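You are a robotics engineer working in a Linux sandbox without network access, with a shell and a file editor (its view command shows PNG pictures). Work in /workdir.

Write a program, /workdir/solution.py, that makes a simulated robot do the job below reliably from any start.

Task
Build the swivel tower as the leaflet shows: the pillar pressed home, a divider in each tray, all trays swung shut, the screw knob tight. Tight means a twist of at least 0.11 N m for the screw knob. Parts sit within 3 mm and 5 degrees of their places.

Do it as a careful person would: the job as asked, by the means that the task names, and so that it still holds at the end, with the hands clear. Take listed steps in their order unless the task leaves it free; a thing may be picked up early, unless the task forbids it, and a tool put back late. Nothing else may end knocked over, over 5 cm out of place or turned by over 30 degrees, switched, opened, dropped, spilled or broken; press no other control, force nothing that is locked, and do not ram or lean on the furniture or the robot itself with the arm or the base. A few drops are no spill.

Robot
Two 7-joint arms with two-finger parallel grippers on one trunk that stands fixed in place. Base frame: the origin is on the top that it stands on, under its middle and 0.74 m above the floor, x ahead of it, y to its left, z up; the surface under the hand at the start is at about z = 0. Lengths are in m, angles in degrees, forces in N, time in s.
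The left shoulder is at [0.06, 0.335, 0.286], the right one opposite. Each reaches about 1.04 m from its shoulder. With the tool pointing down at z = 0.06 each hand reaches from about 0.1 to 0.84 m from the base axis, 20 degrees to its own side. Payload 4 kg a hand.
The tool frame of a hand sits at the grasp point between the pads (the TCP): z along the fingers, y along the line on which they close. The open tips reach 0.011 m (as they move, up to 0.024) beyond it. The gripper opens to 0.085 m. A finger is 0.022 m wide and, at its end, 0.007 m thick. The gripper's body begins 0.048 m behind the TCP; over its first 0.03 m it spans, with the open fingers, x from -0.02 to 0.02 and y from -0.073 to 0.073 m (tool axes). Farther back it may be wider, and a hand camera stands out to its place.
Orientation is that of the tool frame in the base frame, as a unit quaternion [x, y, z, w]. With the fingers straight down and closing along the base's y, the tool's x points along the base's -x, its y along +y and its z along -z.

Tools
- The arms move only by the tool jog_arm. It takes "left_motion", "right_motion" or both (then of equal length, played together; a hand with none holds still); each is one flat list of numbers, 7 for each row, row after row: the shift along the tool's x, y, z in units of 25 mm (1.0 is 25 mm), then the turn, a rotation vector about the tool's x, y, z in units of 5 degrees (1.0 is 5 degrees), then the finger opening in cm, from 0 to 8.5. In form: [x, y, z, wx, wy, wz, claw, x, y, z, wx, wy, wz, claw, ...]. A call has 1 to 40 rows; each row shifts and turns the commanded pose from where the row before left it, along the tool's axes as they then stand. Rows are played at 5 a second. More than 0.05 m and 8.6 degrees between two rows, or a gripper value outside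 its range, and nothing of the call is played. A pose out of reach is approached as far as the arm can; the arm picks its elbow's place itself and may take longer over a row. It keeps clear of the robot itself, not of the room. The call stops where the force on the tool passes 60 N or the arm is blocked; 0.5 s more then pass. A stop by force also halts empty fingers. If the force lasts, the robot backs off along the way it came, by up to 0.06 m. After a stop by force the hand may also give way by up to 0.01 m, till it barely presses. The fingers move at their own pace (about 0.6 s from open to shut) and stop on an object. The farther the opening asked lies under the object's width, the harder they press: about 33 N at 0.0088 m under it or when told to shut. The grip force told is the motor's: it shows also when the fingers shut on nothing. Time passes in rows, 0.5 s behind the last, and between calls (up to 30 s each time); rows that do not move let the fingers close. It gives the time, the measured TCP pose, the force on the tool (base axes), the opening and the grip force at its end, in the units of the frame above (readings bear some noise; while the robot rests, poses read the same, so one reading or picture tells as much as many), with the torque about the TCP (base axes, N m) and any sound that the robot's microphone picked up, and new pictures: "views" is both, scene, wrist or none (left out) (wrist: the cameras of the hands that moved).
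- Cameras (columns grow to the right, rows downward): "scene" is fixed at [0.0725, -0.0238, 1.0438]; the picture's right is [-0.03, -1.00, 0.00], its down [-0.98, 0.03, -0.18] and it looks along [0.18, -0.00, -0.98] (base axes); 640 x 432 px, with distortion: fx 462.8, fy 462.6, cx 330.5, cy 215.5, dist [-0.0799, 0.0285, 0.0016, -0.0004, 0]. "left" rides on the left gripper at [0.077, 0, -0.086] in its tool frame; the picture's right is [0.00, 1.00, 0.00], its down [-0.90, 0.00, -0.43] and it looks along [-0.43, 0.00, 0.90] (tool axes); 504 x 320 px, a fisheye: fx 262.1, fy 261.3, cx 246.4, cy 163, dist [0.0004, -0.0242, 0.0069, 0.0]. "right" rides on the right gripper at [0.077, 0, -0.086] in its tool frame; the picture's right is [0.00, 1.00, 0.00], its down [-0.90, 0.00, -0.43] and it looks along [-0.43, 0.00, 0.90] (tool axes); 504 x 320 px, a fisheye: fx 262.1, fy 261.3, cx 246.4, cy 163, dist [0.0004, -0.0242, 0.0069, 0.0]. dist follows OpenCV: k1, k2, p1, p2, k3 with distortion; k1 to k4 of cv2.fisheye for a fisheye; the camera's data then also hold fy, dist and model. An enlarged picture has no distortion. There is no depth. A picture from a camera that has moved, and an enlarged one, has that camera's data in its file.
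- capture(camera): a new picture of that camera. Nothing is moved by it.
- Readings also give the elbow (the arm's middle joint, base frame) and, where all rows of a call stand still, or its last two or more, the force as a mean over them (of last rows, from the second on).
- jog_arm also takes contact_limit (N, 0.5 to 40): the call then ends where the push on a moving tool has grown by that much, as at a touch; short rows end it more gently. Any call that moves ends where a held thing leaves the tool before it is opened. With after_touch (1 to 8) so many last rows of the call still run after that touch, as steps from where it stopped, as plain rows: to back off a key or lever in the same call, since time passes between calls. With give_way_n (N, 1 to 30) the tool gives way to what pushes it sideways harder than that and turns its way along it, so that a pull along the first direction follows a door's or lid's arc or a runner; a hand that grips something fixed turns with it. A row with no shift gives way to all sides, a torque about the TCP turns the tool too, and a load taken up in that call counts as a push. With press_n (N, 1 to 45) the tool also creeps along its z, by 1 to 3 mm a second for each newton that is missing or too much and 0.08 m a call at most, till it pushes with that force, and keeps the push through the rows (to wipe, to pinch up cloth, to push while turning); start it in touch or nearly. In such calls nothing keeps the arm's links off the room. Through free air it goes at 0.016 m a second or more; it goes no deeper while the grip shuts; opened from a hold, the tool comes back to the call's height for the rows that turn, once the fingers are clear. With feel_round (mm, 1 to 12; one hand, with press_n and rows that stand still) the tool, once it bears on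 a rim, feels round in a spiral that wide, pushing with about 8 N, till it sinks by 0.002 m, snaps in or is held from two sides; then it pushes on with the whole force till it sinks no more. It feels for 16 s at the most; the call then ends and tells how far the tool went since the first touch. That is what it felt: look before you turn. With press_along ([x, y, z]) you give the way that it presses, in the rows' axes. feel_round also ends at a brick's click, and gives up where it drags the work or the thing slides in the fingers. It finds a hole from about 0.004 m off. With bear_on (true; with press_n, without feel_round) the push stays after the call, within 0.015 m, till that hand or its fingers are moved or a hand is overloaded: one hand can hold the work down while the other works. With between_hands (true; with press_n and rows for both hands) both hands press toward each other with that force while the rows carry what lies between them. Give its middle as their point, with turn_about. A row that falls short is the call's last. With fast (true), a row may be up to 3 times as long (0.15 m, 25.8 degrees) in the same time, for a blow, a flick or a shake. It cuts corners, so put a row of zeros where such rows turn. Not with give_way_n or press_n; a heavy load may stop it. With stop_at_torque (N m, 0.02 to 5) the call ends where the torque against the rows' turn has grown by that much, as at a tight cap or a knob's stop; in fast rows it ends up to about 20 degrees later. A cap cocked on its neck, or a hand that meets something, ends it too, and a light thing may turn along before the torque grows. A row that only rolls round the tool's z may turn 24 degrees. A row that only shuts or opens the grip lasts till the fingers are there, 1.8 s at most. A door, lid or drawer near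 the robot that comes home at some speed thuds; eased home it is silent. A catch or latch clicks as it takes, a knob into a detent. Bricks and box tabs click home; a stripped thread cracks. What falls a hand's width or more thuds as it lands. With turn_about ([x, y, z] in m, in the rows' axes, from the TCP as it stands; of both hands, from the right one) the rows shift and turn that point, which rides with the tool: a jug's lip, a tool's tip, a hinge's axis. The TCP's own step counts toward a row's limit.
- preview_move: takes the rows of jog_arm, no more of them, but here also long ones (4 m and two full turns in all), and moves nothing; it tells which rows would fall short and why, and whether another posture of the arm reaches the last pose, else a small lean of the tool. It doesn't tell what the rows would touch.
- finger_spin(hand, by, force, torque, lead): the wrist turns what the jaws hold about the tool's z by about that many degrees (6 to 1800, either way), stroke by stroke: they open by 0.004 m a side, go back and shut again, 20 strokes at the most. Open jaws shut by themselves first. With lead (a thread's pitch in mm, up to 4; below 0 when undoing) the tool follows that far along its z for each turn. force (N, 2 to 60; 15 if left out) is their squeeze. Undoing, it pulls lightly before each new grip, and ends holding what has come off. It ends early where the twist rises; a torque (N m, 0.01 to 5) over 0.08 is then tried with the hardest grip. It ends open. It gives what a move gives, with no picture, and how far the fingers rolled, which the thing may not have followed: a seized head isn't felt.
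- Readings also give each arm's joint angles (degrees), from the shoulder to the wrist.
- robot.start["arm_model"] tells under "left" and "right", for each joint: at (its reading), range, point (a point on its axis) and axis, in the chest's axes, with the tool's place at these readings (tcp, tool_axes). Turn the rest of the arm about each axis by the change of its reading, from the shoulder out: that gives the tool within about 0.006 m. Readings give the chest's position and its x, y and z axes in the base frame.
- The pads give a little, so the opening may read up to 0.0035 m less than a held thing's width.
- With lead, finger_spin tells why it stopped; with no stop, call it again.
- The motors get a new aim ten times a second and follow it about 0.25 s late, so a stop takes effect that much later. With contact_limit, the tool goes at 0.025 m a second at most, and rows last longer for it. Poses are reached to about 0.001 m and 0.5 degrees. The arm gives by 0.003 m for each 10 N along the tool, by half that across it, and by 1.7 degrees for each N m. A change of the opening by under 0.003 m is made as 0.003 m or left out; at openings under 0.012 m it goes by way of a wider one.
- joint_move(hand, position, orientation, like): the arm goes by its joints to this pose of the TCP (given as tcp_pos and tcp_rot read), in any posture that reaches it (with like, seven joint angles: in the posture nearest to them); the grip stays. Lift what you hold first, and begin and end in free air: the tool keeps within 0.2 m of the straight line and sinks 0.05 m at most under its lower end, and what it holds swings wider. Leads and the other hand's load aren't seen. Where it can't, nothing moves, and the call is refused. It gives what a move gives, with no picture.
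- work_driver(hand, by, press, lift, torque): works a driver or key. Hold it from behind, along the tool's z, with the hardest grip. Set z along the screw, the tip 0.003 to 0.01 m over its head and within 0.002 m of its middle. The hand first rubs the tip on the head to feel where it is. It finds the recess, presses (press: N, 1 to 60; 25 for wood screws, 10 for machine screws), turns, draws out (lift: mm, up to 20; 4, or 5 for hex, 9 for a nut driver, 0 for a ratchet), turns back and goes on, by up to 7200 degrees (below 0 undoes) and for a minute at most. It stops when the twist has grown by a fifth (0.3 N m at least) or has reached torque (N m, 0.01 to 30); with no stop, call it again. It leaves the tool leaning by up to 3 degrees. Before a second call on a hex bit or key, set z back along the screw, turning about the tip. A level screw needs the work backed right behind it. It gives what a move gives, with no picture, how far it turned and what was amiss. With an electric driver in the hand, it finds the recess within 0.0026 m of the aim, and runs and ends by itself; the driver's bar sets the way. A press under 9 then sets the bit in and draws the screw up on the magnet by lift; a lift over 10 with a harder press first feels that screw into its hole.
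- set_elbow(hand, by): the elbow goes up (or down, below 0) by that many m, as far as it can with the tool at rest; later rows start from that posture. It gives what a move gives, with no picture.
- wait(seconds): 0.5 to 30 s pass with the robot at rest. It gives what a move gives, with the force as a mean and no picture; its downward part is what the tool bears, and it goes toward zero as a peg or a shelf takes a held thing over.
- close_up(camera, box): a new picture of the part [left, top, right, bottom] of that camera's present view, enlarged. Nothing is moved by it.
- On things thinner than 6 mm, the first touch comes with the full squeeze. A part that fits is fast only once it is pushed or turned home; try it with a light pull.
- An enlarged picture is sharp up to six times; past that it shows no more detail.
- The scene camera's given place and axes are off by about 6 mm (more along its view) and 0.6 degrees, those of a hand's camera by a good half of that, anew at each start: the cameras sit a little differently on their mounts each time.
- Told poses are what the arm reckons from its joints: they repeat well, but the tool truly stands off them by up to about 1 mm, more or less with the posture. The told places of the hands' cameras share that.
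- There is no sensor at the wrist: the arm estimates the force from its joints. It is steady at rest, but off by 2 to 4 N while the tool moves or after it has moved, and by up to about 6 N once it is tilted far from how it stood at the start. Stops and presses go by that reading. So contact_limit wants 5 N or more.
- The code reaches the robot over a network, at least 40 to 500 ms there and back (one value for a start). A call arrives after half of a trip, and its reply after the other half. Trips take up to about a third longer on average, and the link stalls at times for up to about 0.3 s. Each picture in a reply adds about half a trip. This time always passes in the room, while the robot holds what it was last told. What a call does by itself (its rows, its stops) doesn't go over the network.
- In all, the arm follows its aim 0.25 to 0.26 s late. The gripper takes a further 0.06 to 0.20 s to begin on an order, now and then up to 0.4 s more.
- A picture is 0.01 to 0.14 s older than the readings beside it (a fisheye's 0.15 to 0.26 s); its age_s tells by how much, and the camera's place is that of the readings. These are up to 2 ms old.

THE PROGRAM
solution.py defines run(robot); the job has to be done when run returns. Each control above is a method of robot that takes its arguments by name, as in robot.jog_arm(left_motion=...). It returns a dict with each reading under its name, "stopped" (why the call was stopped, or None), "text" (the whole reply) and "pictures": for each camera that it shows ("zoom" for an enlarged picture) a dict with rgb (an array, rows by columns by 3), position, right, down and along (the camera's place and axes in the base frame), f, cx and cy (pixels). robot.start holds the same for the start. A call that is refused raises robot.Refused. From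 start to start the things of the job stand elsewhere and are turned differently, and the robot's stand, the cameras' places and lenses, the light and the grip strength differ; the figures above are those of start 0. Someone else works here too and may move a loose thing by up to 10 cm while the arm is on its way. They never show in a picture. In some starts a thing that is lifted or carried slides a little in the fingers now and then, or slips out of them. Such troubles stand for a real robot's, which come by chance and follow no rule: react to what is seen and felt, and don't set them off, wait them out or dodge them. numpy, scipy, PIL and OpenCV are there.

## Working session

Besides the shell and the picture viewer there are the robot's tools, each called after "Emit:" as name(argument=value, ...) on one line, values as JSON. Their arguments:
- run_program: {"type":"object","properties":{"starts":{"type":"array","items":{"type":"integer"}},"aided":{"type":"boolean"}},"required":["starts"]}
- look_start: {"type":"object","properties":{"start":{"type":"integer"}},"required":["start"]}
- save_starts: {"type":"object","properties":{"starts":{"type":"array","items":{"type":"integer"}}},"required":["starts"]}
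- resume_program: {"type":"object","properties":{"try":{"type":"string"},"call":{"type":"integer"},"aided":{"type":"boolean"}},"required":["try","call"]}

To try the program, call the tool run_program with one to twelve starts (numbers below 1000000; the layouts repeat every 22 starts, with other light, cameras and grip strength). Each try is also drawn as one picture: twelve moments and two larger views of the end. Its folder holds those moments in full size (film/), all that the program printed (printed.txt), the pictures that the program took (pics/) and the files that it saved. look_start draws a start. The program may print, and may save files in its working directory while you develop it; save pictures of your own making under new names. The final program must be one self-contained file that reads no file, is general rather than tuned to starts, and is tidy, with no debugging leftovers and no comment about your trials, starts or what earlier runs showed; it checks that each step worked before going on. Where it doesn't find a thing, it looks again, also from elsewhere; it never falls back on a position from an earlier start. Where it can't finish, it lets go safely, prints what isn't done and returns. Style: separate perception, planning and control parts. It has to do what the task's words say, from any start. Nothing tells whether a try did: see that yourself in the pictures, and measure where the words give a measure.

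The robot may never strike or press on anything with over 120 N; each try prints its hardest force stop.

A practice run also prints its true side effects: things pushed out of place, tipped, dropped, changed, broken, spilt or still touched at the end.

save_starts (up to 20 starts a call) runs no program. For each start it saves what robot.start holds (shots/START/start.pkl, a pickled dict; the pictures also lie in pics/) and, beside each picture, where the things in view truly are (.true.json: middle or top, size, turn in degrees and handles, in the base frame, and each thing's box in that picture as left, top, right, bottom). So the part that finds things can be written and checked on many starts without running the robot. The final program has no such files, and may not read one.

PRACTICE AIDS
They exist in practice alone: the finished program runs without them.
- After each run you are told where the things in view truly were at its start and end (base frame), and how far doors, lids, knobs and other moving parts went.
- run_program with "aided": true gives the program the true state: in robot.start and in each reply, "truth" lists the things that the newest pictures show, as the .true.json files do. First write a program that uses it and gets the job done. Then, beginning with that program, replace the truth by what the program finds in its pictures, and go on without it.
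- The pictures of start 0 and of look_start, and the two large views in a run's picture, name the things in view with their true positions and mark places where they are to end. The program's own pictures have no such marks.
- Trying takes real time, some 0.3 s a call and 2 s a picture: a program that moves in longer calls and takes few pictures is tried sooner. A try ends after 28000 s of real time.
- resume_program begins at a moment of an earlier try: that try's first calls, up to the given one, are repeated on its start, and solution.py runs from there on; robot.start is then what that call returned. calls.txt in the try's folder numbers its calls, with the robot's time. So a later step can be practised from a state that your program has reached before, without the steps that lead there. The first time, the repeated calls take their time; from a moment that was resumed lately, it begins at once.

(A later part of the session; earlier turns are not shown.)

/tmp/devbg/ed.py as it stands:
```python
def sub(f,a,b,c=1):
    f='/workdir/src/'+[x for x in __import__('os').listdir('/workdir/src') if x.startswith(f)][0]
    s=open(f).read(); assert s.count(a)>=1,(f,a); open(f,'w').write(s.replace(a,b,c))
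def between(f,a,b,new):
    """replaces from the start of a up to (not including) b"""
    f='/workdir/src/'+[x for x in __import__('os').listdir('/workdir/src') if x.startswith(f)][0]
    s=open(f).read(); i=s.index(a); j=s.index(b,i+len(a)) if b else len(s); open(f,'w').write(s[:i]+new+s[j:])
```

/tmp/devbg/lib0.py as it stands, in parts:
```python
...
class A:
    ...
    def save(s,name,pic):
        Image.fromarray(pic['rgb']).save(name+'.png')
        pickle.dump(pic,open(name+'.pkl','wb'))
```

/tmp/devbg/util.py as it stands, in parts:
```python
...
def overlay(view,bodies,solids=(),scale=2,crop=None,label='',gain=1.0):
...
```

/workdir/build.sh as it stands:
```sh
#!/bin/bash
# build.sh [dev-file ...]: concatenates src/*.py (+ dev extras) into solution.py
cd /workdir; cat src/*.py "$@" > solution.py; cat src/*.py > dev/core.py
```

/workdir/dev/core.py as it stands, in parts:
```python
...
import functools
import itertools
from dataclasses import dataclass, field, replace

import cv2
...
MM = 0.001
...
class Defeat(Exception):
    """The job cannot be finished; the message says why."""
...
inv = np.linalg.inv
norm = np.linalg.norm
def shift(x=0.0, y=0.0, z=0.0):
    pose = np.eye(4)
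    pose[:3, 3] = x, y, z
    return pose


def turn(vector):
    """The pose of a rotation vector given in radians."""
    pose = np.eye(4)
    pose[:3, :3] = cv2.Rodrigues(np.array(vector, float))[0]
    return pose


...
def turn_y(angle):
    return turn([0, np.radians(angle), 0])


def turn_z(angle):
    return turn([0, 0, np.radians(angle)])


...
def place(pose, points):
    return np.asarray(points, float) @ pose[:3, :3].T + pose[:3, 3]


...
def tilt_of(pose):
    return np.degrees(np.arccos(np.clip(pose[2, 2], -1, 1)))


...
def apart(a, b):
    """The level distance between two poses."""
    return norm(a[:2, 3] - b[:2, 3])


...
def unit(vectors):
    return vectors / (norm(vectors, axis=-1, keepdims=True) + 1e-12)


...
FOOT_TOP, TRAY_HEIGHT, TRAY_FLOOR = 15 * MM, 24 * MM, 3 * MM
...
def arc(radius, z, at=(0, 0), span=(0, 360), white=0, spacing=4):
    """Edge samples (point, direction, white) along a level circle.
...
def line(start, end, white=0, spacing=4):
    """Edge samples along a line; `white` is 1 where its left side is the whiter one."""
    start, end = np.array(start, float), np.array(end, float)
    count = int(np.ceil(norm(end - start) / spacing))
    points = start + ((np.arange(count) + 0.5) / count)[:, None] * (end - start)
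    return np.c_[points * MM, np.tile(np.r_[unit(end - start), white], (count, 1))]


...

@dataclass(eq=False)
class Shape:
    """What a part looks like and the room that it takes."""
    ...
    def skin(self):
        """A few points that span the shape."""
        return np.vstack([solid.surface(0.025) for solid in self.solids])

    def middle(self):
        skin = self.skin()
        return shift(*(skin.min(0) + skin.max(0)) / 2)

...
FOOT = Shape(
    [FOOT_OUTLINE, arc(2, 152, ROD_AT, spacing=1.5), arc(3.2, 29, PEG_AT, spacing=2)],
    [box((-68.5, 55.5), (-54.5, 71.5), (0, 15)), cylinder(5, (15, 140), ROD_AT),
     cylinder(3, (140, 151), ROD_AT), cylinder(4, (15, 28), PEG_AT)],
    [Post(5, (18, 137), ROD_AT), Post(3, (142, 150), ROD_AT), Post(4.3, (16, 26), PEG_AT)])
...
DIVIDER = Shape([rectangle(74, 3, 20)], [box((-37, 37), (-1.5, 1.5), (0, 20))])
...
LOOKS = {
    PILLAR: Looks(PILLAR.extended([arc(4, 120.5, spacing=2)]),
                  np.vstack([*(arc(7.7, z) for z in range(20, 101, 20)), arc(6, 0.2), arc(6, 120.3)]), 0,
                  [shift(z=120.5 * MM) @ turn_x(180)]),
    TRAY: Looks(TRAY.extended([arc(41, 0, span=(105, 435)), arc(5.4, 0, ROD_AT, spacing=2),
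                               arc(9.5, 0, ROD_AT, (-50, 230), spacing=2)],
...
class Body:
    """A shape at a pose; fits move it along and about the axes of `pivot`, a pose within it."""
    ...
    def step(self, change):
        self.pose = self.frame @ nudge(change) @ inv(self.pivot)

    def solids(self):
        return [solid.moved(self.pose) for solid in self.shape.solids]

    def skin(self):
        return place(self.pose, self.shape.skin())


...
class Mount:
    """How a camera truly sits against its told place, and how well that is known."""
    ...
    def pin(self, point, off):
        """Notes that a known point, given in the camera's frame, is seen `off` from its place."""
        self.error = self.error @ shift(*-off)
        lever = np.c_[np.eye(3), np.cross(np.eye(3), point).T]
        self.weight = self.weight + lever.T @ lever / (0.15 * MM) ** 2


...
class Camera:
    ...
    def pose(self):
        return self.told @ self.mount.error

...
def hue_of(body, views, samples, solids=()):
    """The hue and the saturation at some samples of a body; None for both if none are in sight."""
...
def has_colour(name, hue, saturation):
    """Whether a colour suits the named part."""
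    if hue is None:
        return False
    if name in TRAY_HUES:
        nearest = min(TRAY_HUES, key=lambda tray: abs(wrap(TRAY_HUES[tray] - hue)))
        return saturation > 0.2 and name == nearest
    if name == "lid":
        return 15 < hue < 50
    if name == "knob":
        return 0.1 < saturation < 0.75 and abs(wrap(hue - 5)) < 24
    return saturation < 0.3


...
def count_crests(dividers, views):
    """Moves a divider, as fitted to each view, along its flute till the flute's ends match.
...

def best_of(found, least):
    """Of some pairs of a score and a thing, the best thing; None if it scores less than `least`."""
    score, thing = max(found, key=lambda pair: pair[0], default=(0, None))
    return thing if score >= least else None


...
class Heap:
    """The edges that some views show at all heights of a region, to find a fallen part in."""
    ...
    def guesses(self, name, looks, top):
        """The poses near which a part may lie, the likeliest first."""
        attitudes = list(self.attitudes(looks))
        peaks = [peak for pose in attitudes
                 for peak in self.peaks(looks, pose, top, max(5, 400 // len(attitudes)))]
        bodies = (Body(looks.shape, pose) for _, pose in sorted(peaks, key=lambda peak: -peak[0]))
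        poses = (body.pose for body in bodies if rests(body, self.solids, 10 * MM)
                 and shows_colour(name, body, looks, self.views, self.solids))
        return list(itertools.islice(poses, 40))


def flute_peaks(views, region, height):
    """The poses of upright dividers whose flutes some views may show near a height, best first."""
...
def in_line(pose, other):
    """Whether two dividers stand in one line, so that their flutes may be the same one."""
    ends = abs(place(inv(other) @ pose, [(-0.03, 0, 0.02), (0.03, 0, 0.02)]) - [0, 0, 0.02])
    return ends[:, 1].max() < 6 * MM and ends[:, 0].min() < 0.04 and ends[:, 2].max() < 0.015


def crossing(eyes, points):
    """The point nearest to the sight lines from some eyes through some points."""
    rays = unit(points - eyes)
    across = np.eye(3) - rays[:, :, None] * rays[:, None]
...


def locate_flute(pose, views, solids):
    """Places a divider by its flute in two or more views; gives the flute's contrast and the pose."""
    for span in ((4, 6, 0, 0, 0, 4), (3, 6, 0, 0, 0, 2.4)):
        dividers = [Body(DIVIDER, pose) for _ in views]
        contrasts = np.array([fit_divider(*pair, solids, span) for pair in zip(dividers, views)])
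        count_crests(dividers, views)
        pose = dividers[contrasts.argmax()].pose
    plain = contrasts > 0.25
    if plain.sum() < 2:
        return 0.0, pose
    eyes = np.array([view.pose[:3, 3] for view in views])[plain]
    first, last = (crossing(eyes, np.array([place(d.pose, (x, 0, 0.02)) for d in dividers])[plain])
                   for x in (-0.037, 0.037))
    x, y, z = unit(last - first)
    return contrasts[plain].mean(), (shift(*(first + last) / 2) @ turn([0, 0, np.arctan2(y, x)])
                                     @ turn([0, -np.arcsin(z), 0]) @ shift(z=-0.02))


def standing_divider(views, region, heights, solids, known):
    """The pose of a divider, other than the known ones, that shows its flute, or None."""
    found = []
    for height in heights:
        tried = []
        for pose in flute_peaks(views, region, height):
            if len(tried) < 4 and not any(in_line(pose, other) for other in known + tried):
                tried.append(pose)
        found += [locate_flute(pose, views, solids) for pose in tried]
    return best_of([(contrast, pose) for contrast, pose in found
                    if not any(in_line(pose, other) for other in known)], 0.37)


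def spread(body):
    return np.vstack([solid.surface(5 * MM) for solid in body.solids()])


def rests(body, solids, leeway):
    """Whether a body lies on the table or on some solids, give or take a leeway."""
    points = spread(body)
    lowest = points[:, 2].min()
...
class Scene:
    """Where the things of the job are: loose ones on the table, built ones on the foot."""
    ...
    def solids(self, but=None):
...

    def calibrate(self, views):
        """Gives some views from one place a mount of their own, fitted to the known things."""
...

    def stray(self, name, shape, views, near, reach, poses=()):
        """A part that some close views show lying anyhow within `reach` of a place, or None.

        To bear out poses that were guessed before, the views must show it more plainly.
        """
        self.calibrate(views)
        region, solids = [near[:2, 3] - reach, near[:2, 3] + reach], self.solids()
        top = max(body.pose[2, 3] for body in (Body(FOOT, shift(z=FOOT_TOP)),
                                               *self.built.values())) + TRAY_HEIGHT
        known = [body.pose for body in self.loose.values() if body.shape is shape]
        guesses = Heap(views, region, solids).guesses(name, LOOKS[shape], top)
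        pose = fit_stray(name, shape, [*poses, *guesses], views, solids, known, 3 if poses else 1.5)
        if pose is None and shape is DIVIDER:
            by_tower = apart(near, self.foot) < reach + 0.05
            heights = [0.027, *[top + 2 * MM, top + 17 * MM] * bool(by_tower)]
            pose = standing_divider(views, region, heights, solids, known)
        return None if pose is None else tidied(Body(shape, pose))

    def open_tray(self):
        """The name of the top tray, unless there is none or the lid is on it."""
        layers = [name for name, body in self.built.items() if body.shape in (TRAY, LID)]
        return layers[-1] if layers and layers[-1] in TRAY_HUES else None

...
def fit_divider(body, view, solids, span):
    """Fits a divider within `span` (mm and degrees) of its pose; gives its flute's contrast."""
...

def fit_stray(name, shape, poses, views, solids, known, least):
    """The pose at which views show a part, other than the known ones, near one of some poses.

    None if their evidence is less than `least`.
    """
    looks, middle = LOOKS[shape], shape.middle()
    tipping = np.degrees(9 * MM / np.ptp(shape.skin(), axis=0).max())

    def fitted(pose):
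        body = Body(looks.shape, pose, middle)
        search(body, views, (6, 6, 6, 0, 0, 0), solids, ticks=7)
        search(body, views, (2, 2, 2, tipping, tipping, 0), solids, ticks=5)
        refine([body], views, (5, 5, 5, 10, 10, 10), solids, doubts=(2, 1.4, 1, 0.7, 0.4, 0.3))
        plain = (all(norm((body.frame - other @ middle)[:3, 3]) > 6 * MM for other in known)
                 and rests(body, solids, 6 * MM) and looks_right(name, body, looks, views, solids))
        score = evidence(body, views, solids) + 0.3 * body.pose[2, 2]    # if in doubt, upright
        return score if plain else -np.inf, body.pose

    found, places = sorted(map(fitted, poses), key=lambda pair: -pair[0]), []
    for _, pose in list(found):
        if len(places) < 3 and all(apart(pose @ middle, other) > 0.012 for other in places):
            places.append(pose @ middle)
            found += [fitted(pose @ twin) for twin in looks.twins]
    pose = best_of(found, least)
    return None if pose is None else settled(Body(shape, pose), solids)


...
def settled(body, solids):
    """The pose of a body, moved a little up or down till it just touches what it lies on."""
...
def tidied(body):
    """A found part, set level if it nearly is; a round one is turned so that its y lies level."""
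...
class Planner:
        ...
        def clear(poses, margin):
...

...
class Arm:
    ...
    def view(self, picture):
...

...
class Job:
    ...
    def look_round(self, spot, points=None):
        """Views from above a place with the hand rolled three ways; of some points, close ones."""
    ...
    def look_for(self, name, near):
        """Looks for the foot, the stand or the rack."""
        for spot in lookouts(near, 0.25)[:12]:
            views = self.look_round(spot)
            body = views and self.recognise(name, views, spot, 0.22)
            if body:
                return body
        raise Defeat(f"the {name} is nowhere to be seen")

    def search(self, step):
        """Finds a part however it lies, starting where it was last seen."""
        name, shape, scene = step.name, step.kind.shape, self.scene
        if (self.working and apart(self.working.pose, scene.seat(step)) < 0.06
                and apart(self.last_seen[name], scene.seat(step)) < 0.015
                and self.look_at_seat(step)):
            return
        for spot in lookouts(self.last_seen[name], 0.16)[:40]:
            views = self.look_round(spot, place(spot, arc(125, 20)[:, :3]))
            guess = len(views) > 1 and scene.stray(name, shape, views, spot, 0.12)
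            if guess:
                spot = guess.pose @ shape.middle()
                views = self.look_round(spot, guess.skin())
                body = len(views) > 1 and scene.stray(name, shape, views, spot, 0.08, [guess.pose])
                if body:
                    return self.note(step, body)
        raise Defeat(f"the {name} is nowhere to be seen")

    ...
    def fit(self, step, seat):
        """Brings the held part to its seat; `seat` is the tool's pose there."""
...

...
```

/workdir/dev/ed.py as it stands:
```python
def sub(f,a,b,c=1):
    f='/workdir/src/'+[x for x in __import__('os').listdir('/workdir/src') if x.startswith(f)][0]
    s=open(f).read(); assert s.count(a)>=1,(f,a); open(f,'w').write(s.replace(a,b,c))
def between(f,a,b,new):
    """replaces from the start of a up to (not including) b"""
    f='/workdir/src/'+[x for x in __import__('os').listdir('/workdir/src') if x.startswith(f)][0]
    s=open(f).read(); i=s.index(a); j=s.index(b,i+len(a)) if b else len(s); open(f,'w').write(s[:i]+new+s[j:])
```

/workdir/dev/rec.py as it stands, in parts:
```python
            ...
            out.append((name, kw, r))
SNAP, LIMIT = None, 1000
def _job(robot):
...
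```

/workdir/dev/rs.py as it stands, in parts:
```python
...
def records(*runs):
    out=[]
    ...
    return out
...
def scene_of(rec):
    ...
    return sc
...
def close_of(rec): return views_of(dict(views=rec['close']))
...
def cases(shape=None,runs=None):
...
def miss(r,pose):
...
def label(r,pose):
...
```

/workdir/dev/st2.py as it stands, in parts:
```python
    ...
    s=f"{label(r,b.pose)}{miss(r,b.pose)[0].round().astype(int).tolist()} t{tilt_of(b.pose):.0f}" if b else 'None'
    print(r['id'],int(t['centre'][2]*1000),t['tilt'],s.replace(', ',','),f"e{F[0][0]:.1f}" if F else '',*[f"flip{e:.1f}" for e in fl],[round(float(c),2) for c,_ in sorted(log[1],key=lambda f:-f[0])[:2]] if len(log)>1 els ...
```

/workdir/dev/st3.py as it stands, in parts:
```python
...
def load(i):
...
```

```bash
cd /workdir/dev; cat > st7.py <<'EOF'
from rs import *; import core
log=[]; bo=core.best_of
def hook(found,least): log.append(list(found)); return bo(found,least)
core.best_of=hook
for r in cases('DIVIDER')[int(sys.argv[1])::2]:
    t=r['target']; V=close_of(r); sc=scene_of(r); t0=time.time(); log.clear()
    mt=Mount(); mt.pin(np.array([0,0.032,0.11]),np.zeros(3)); mt.error=V[0].mount.error
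    for v in V: v.mount=mt
    for k,o in enumerate(r['truth']):
        if norm(np.subtract(o['centre'],t['centre']))>0.004 and o['tilt']<10 and all(norm((b.pose@b.shape.middle())[:3,3]-o['centre'])>0.005 for b in sc.loose.values()): sc.loose[f'x{k}']=Body(DIVIDER,shift(*o['centre'])@turn_z(o['yaw'])@shift(z=-0.01))
    near=shift(*t['centre']); b=sc.stray(r['name'],DIVIDER,V,near,0.08); so=sc.solids()
    F=sorted(log[0],key=lambda f:-f[0]); s=''
    if F and F[0][0]>1:
        B=Body(LOOKS[DIVIDER].shape,F[0][1]); s=f"face e{F[0][0]:.1f} {miss(r,B.pose)[0].round().astype(int).tolist()} t{tilt_of(B.pose):.0f} sat {hue_of(B,V,LOOKS[DIVIDER].patches,so+B.solids())[1]:.2f}"
    rk=hue_of(sc.fixed['rack'],V,np.vstack([line((-30,y,14),(30,y,14)) for y in (-39,-13,13,39)]),so)[1]
    log.clear(); standing_divider(V,[near[:2,3]-0.08,near[:2,3]+0.08],[0.027],so,[b.pose for b in sc.loose.values() if b.shape is DIVIDER])
    c,p=max(log[0],key=lambda f:f[0],default=(0,near))
    print(r['id'],int(t['centre'][2]*1000),t['tilt'],s,f'| rack {rk or 0:.2f} | flute {c:.2f}',miss(r,p)[0].round().astype(int).tolist(),flush=True)
EOF
export OMP_NUM_THREADS=1; (python3 st7.py 0 > o1.txt 2>&1 & python3 st7.py 1 > o2.txt 2>&1; wait); cat o1.txt o2.txt | sed 's/, /,/g'
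```

```text
11.0 17 90 face e8.5 [0,0,-1] t90 sat 0.02 | rack 0.00 | flute 0.00 [-56,16,0]
11.2 18 0  | rack 0.27 | flute 0.54 [0,0,1]
13.1 4 102 face e10.2 [-1,1,0] t101 sat 0.05 | rack 0.23 | flute 0.00 [42,-32,13]
13.3 18 0  | rack 0.25 | flute 0.57 [0,1,0]
13.5 25 0  | rack 0.00 | flute 0.57 [0,0,0]
14.1 10 0  | rack 0.00 | flute 0.50 [0,0,0]
14.3 2 90 face e9.6 [0,0,0] t90 sat 0.02 | rack 0.00 | flute 0.00 [-14,12,15]
15.0 18 0  | rack 0.20 | flute 0.51 [1,1,0]
15.2 2 90 face e10.0 [1,1,0] t91 sat 0.07 | rack 0.00 | flute 0.00 [-24,-56,15]
15.4 18 98 face e9.9 [0,1,1] t97 sat 0.07 | rack 0.26 | flute 0.00 [-32,9,-1]
16.1 2 90 face e9.8 [0,1,-1] t89 sat 0.01 | rack 0.27 | flute 0.00 [0,-9,15]
16.3 10 0  | rack 0.00 | flute 0.53 [0,0,0]
17.1 18 18  | rack 0.34 | flute 0.55 [0,4,-1]
17.3 10 17 face e10.3 [46,-3,-7] t90 sat 0.06 | rack 0.00 | flute 0.51 [-3,1,0]
17.5 24 0  | rack 0.33 | flute 0.54 [1,-1,0]
18.1 18 18  | rack 0.28 | flute 0.53 [0,4,0]
18.3 21 98 face e9.9 [0,1,0] t97 sat 0.01 | rack 0.00 | flute 0.00 [-2,7,-4]
19.0 10 0  | rack 0.20 | flute 0.45 [1,0,0]
19.2 18 0  | rack 0.16 | flute 0.44 [1,-1,0]
19.4 18 18  | rack 0.18 | flute 0.41 [1,3,0]
11.1 18 0  | rack 0.27 | flute 0.53 [0,0,1]
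11.3 2 90 face e10.1 [-1,0,1] t90 sat 0.02 | rack 0.00 | flute 0.00 [-15,57,15]
13.2 4 104 face e10.3 [0,1,1] t103 sat 0.06 | rack 0.26 | flute 0.00 [62,-12,13]
13.4 10 0  | rack 0.00 | flute 0.44 [-1,1,0]
14.0 24 0  | rack 0.27 | flute 0.54 [0,0,0]
14.2 18 0  | rack 0.32 | flute 0.55 [0,0,0]
14.4 18 0  | rack 0.29 | flute 0.54 [0,0,1]
15.1 18 0  | rack 0.20 | flute 0.51 [1,1,0]
15.3 2 90 face e9.8 [1,0,0] t90 sat 0.07 | rack 0.00 | flute 0.00 [17,-84,15]
16.0 18 0  | rack 0.25 | flute 0.58 [0,0,0]
16.2 24 0  | rack 0.26 | flute 0.58 [1,0,0]
16.4 24 0  | rack 0.27 | flute 0.58 [0,0,0]
17.2 2 90 face e9.6 [1,0,1] t90 sat 0.04 | rack 0.00 | flute 0.00 [36,33,15]
17.4 12 3 face e9.1 [18,57,-9] t89 sat 0.03 | rack 0.00 | flute 0.51 [2,-1,1]
18.0 2 90 face e9.2 [0,0,2] t80 sat 0.07 | rack 0.00 | flute 0.00 [-63,-3,15]
18.2 10 0 face e8.7 [-53,46,-8] t88 sat 0.07 | rack 0.00 | flute 0.50 [0,0,0]
18.4 24 0 face e5.1 [11,71,-5] t16 sat 0.13 | rack 0.29 | flute 0.56 [0,0,0]
19.1 18 0  | rack 0.17 | flute 0.43 [2,0,-1]
19.3 18 0  | rack 0.11 | flute 0.44 [2,-1,0]
```

```bash
cd /workdir/dev; cat > e1.py <<'EOF'
from ed import *
between('30','def locate_flute(','def spread(','''def locate_flute(pose, views, solids):
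    """Places a divider by its flute in two or more views; gives the contrast and the pose."""
    def fitted(pose, span=(4, 6, 0, 0, 0, 4)):
        dividers = [Body(DIVIDER, pose) for _ in views]
        contrasts = [fit_divider(*pair, solids, span) for pair in zip(dividers, views)]
        return np.array(contrasts), dividers

    top = shift(z=0.02)
    pitched = (fitted(pose @ top @ turn_y(pitch) @ inv(top)) for pitch in (0, 15, -15, 27, -27))
    contrasts, dividers = max(pitched, key=lambda fit: fit[0].sum())
    count_crests(dividers, views)
    contrasts, dividers = fitted(dividers[contrasts.argmax()].pose, (3, 6, 0, 0, 0, 2.4))
    count_crests(dividers, views)
    plain = contrasts > 0.6 * contrasts.max()
    if plain.sum() < 2:
        return 0.0, pose
    eyes = np.array([view.pose[:3, 3] for view in views])[plain]
    ends = np.array([place(d.pose @ top, [(-0.037, 0, 0), (0.037, 0, 0)]) for d in dividers])[plain]
    first, last = crossing(eyes, ends[:, 0]), crossing(eyes, ends[:, 1])
    x, y, z = unit(last - first)
    return contrasts[plain].mean(), (shift(*(first + last) / 2) @ turn([0, 0, np.arctan2(y, x)])
                                     @ turn([0, -np.arcsin(z), 0]) @ inv(top))


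def standing_divider(views, region, heights, solids, known):
    """The evidence for the plainest flute, other than those of known dividers, and its pose."""
    found = []
    for height in heights:
        tried = []
        for pose in flute_peaks(views, region, height):
            if len(tried) < 3 and not any(in_line(pose, other) for other in known + tried):
                tried.append(pose)
        found += [locate_flute(pose, views, solids) for pose in tried]
    return max(((12 * contrast, pose) for contrast, pose in found
                if not any(in_line(pose, other) for other in known)), key=SCORE, default=NOTHING)


''')
sub('30','''def best_of(found, least):
    """Of some pairs of a score and a thing, the best thing; None if it scores less than `least`."""
    score, thing = max(found, key=lambda pair: pair[0], default=(0, None))
''','''def best_of(found, least):
    """Of some pairs of a score and a thing, the best thing, unless it scores less than `least`."""
    score, thing = max(found, key=SCORE, default=NOTHING)
''')
sub('30','''@dataclass(eq=False)
class Body:''','''SCORE, NOTHING = operator.itemgetter(0), (0, None)    # for pairs of a score and a thing


@dataclass(eq=False)
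class Body:''')
sub('00','import itertools\n','import itertools\nimport operator\n')
between('30','    def stray(self','    def open_tray','''    def strays(self, name, shape, views, near, reach, poses=()):
        """How some close views show a part lying within `reach` of a place, the surest way first.

        To bear out poses that were guessed before, the views must show it more plainly.
        """
        self.calibrate(views)
        region, solids = [near[:2, 3] - reach, near[:2, 3] + reach], self.solids()
        top = max(body.pose[2, 3] for body in (Body(FOOT, shift(z=FOOT_TOP)),
                                               *self.built.values())) + TRAY_HEIGHT
        known = [body.pose for body in self.loose.values() if body.shape is shape]
        guesses = Heap(views, region, solids).guesses(name, LOOKS[shape], top)
        found = [fit_stray(name, shape, [*poses, *guesses], views, solids, known)]
        if shape is DIVIDER:
            by_tower = apart(near, self.foot) < reach + 0.05
            heights = [0.027, *[top + 2 * MM, top + 17 * MM] * bool(by_tower)]
            found.append(standing_divider(views, region, heights, solids, known))
        return [tidied(Body(shape, pose)) for score, pose in sorted(found, key=SCORE, reverse=True)
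                if score >= (3 if poses else 1.5)]

''')
sub('30','''def fit_stray(name, shape, poses, views, solids, known, least):
    """The pose at which views show a part, other than the known ones, near one of some poses.

    None if their evidence is less than `least`.
    """
''','''def fit_stray(name, shape, poses, views, solids, known):
    """The evidence for a part, other than the known ones, near one of some poses, and its pose."""
''')
sub('30','''    found, places = sorted(map(fitted, poses), key=lambda pair: -pair[0]), []''','''    found, places = sorted(map(fitted, poses), key=SCORE, reverse=True), []''')
sub('30','''    pose = best_of(found, least)
    return None if pose is None else settled(Body(shape, pose), solids)
''','''    score, pose = max(found, key=SCORE, default=NOTHING)
    return (score, settled(Body(shape, pose), solids)) if score > 0 else NOTHING
''')
sub('30','''    return saturation < 0.3
''','''    return saturation < (0.15 if 20 < hue < 55 else 0.3)    # white rather than wood
''')
sub('30','''for _, pose in sorted(peaks, key=lambda peak: -peak[0]))''','''for _, pose in sorted(peaks, key=SCORE, reverse=True))''')
between('60','''            views = self.look_round(spot, place(spot, arc(125''','''        raise Defeat(f"the {name} is nowhere to be seen")

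    def note(''','''            for guess in strays(spot, place(spot, arc(125, 20)[:, :3]), 0.12):
                for body in strays(guess.pose @ shape.middle(), guess.skin(), 0.08, guess.pose):
                    return self.note(step, body)
''')
sub('60','''        name, shape, scene = step.name, step.kind.shape, self.scene
        if (self.working''','''        name, shape, scene = step.name, step.kind.shape, self.scene

        def strays(spot, points, reach, *poses):
            views = self.look_round(spot, points)
            return scene.strays(name, shape, views, spot, reach, poses) if len(views) > 1 else []

        if (self.working''')
EOF
PYTHONPATH=. python3 e1.py; cd ..; ./build.sh; cd dev; cat > st5.py <<'EOF'
"""st5.py SHAPE part parts | ids: runs Scene.strays on records"""
from st3 import *
log=[]
def hooked(f):
    def g(*a): r=f(*a); log.append(r); return r
    return g
core.fit_stray=hooked(core.fit_stray); core.standing_divider=hooked(core.standing_divider)
ids=[f'{s}.{k}' for s in (1,3,5,6,8,12,14,19) for k,r in enumerate(records(f'022_start{s}')) if r['shape'] in sys.argv[1].split(',')]
for i in (ids[int(sys.argv[2])::int(sys.argv[3])] if ids else sys.argv[1:]):
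    r,V,sc=load(i); sc.calibrate=lambda v:None; sh=getattr(m,r['shape']); log.clear(); t0=time.time()
    B=sc.strays(r['name'],sh,V,r['near'],r['reach'],r['poses'])
    known=[b.pose for b in sc.loose.values() if b.shape is sh]
    t=min([t for t in r['truth'] if all(norm((o@sh.middle())[:3,3]-t['centre'])>0.006 for o in known)],key=lambda t:norm(t['centre'][:2]-r['near'][:2,3]),default=None)
    s=f"{i} {r['shape']} {r['reach']} true {((t['centre'][:2]-r['near'][:2,3])/MM).round().astype(int).tolist()} t{t['tilt']}" if t else f"{i} none"
    for e,p in log:
        s+=' | --' if p is None else f" | {e:.1f} t{tilt_of(p):.0f} off {(((p@sh.middle())[:3,3]-t['centre'])/MM).round().astype(int).tolist() if t else ''}"
    print(s.replace(', ',','),len(B),f'{time.time()-t0:.0f}s',flush=True)
EOF
export OMP_NUM_THREADS=1; (python3 st5.py 023_start0.{0,2,3,8} 023_start3.{0,2,3} > o1.txt 2>&1 & python3 st5.py 023_start7.{0,2,4,7,8,11} 023_start18.0 > o2.txt 2>&1; wait); cat o1.txt o2.txt
```

```text
023_start0.0 DIVIDER 0.12 true [29,-26] t0 | -- | 2.9 t0 off [0,2,-1] 1 11s
023_start0.2 DIVIDER 0.12 true [29,134] t0 | -- | 0.0 t0 off [-109,-203,-1] 0 10s
023_start0.3 DIVIDER 0.08 true [-8,88] t0 | -- | 1.6 t1 off [18,-90,-8] 0 9s
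023_start0.8 DIVIDER 0.12 true [-131,134] t0 | -- | 0.9 t12 off [35,-44,-12] 0 9s
023_start3.0 DIVIDER 0.12 true [82,-76] t0 | -- | 4.4 t0 off [1,0,-1] 1 14s
023_start3.2 DIVIDER 0.12 true [82,84] t0 | -- | 4.8 t0 off [0,0,0] 1 10s
023_start3.3 DIVIDER 0.08 true [0,0] t0 | -- | 6.2 t0 off [0,0,0] 1 10s
023_start7.0 DIVIDER 0.12 true [83,-62] t23 | -- | 1.4 t9 off [9,-3,-2] 0 16s
023_start7.2 DIVIDER 0.12 true [83,98] t23 | -- | 3.0 t14 off [-1,-3,0] 1 15s
023_start7.4 DIVIDER 0.12 true [-77,-62] t23 | -- | 2.7 t12 off [-1,-3,-1] 1 15s
023_start7.7 DIVIDER 0.12 true [-77,98] t23 | -- | 2.8 t6 off [10,-3,-2] 1 10s
023_start7.8 DIVIDER 0.08 true [-140,184] t23 | -- | 1.5 t15 off [175,-156,19] 0 10s
023_start7.11 DIVIDER 0.12 true [4,115] t23 | -- | 3.4 t13 off [-1,-4,0] 1 10s
023_start18.0 DIVIDER 0.12 true [100,-36] t0 | -- | 4.0 t5 off [-2,-1,2] 1 15s
```

```bash
cd /workdir/dev; cat > st2.py <<'EOF'
from rs import *; import core
log=[]
def hooked(f):
    def g(*a): r=f(*a); log.append(r); return r
    return g
core.fit_stray=hooked(core.fit_stray); core.standing_divider=hooked(core.standing_divider)
for r in cases('DIVIDER')[int(sys.argv[1])::2]:
    t=r['target']; V=close_of(r); sc=scene_of(r); t0=time.time(); log.clear()
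    mt=Mount(); mt.pin(np.array([0,0.032,0.11]),np.zeros(3)); mt.error=V[0].mount.error
    for v in V: v.mount=mt
    for k,o in enumerate(r['truth']):
        if norm(np.subtract(o['centre'],t['centre']))>0.004 and o['tilt']<10 and all(norm((b.pose@b.shape.middle())[:3,3]-o['centre'])>0.005 for b in sc.loose.values()): sc.loose[f'x{k}']=Body(DIVIDER,shift(*o['centre'])@turn_z(o['yaw'])@shift(z=-0.01))
    B=sc.strays(r['name'],DIVIDER,V,shift(*t['centre']),0.08)
    print(r['id'],t['tilt'],[f"{label(r,b.pose)}{miss(r,b.pose)[0].round().astype(int).tolist()} t{tilt_of(b.pose):.0f}".replace(', ',',') for b in B[:1]],[round(float(e),1) for e,p in log],flush=True)
EOF
export OMP_NUM_THREADS=1; ( (python3 st2.py 0; python3 st5.py PILLAR 0 2) > o1.txt 2>&1 & (python3 st2.py 1; python3 st5.py PILLAR 1 2) > o2.txt 2>&1; wait); cat o1.txt o2.txt
```

```text
11.0 90 ['*[0,0,-1] t90'] [8.5, 2.4]
11.2 0 ['*[0,0,1] t0'] [0.0, 6.4]
13.1 102 ['*[-1,1,0] t101'] [10.2, 1.8]
13.3 0 ['*[0,1,0] t0'] [0.0, 6.9]
13.5 0 ['*[0,0,0] t0'] [0.0, 6.9]
14.1 0 ['*[0,0,0] t0'] [0.0, 6.0]
14.3 90 ['*[0,0,0] t90'] [9.6, 4.7]
15.0 0 ['*[1,1,0] t0'] [0.0, 6.1]
15.2 90 ['*[1,1,0] t91'] [10.0, 1.7]
15.4 98 ['*[0,1,1] t97'] [9.9, 1.7]
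16.1 90 ['*[0,1,0] t89'] [9.8, 1.6]
16.3 0 ['*[0,0,0] t0'] [0.0, 6.3]
17.1 18 ['*[0,4,-1] t0'] [0.0, 6.6]
17.3 17 ['+[46,-3,-8] t90'] [10.3, 6.1]
17.5 0 ['*[1,-1,0] t0'] [0.0, 6.5]
18.1 18 ['*[0,4,0] t0'] [0.0, 6.4]
18.3 98 ['*[0,1,0] t97'] [9.9, 1.7]
19.0 0 ['*[1,0,0] t0'] [0.0, 5.4]
19.2 0 ['*[1,-1,0] t0'] [0.0, 5.3]
19.4 18 ['*[1,3,0] t0'] [0.0, 4.9]
1.4 PILLAR 0.12 true [41,30] t90 | 6.8 t91 off [2,0,1] 1 9s
1.14 PILLAR 0.12 true [34,17] t90 | 6.9 t91 off [1,-1,1] 1 10s
3.4 PILLAR 0.12 true [54,-23] t0 | 6.7 t0 off [-1,-1,0] 1 10s
3.6 PILLAR 0.12 true [214,-23] t0 | 0.0 t89 off [-123,-79,-59] 0 16s
6.0 PILLAR 0.12 true [56,-41] t0 | 7.3 t0 off [-1,0,0] 1 15s
6.2 PILLAR 0.12 true [216,-41] t0 | -- 0 10s
8.5 PILLAR 0.12 true [29,34] t88 | 7.3 t89 off [1,-1,0] 1 10s
11.1 0 ['*[0,0,1] t0'] [0.0, 6.4]
11.3 90 ['*[-1,0,1] t90'] [10.1, 1.9]
13.2 104 ['*[0,1,0] t103'] [10.3, 1.8]
13.4 0 ['*[-1,1,0] t0'] [0.0, 5.2]
14.0 0 ['*[0,0,0] t0'] [0.0, 6.5]
14.2 0 ['*[0,0,0] t0'] [0.0, 6.6]
14.4 0 ['*[0,0,1] t0'] [0.0, 6.5]
15.1 0 ['*[1,1,0] t0'] [0.0, 6.1]
15.3 90 ['*[1,0,0] t90'] [9.8, 2.7]
16.0 0 ['*[0,0,0] t0'] [0.0, 7.0]
16.2 0 ['*[1,0,0] t0'] [0.0, 6.9]
16.4 0 ['*[0,0,0] t0'] [0.0, 6.9]
17.2 90 ['*[1,0,0] t90'] [9.6, 1.9]
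17.4 3 ['+[18,57,-10] t89'] [9.1, 6.2]
18.0 90 ['*[0,0,1] t84'] [9.2, 2.0]
18.2 0 ['+[-53,46,-8] t88'] [8.7, 6.0]
18.4 0 ['*[0,0,0] t0'] [5.1, 6.7]
19.1 0 ['*[2,0,-1] t0'] [0.0, 5.2]
19.3 0 ['*[2,-1,0] t0'] [0.0, 5.3]
1.5 PILLAR 0.08 true [-2,0] t90 | 6.0 t91 off [2,0,1] 1 10s
1.15 PILLAR 0.08 true [-1,1] t90 | 6.7 t91 off [1,-1,1] 1 9s
3.5 PILLAR 0.08 true [1,1] t0 | 8.2 t0 off [-1,0,0] 1 9s
3.7 PILLAR 0.12 true [54,137] t0 | -- 0 10s
6.1 PILLAR 0.08 true [1,0] t0 | 8.9 t0 off [0,0,0] 1 9s
6.3 PILLAR 0.12 true [56,119] t0 | 0.6 t93 off [43,-94,-58] 0 15s
8.6 PILLAR 0.08 true [-1,1] t88 | 7.5 t88 off [1,-1,0] 1 14s
```

```bash
cd /workdir/dev; cat > t1.py <<'EOF'
from rs import *; from util import *
ims=[]
for r in cases('DIVIDER'):
    if r['id'] not in ('14.3','15.3'): continue
    t=r['target']; V=close_of(r); sc=scene_of(r)
    mt=Mount(); mt.pin(np.array([0,0.032,0.11]),np.zeros(3)); mt.error=V[0].mount.error
    for v in V: v.mount=mt
    sc.calibrate(V); near=shift(*t['centre']); so=sc.solids(); known=[b.pose for b in sc.loose.values() if b.shape is DIVIDER]
    e,p=standing_divider(V,[near[:2,3]-0.08,near[:2,3]+0.08],[0.027],so,known)
    print(e,(p@DIVIDER.middle())[:3,3],tilt_of(p),[(o['centre'],o['tilt']) for o in r['truth']],[k[:3,3] for k in known])
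    ims+=[overlay(v,[Body(DIVIDER,p)],so,1,330) for v in V]
save(ims,3)
EOF
OMP_NUM_THREADS=1 python3 t1.py
```

```text
5.966533240640699 [ 0.353 -0.168  0.01 ] 0.31558855699236865 [([0.466, -0.227, 0.024], 0), ([0.353, -0.168, 0.01], 0), ([0.48, -0.285, 0.018], 0), ([0.292, -0.138, 0.002], 90), ([0.48, -0.337, 0.018], 0)] [array([ 0.48 , -0.337,  0.008])]
2.630204737186432 [0.348 0.082 0.015] 0.029202092677532588 [([0.48, 0.067, 0.018], 0), ([0.481, 0.041, 0.018], 0), ([0.389, 0.109, 0.002], 90), ([0.322, 0.169, 0.002], 90), ([0.48, -0.037, 0.018], 0)] [array([ 0.48 , -0.036,  0.008])]
```

```bash
cd /workdir; sed -i 's/max(((12 \* contrast/max(((10 * contrast/' src/30_perception.py; sed -i 's/^SNAP, LIMIT = None, 1000/SNAP, LIMIT = None, 2500/' dev/rec.py; ./build.sh dev/rec.py; python3 -c "import solution"; cp -r src dev/src_base1
```

```text
(no output)
```

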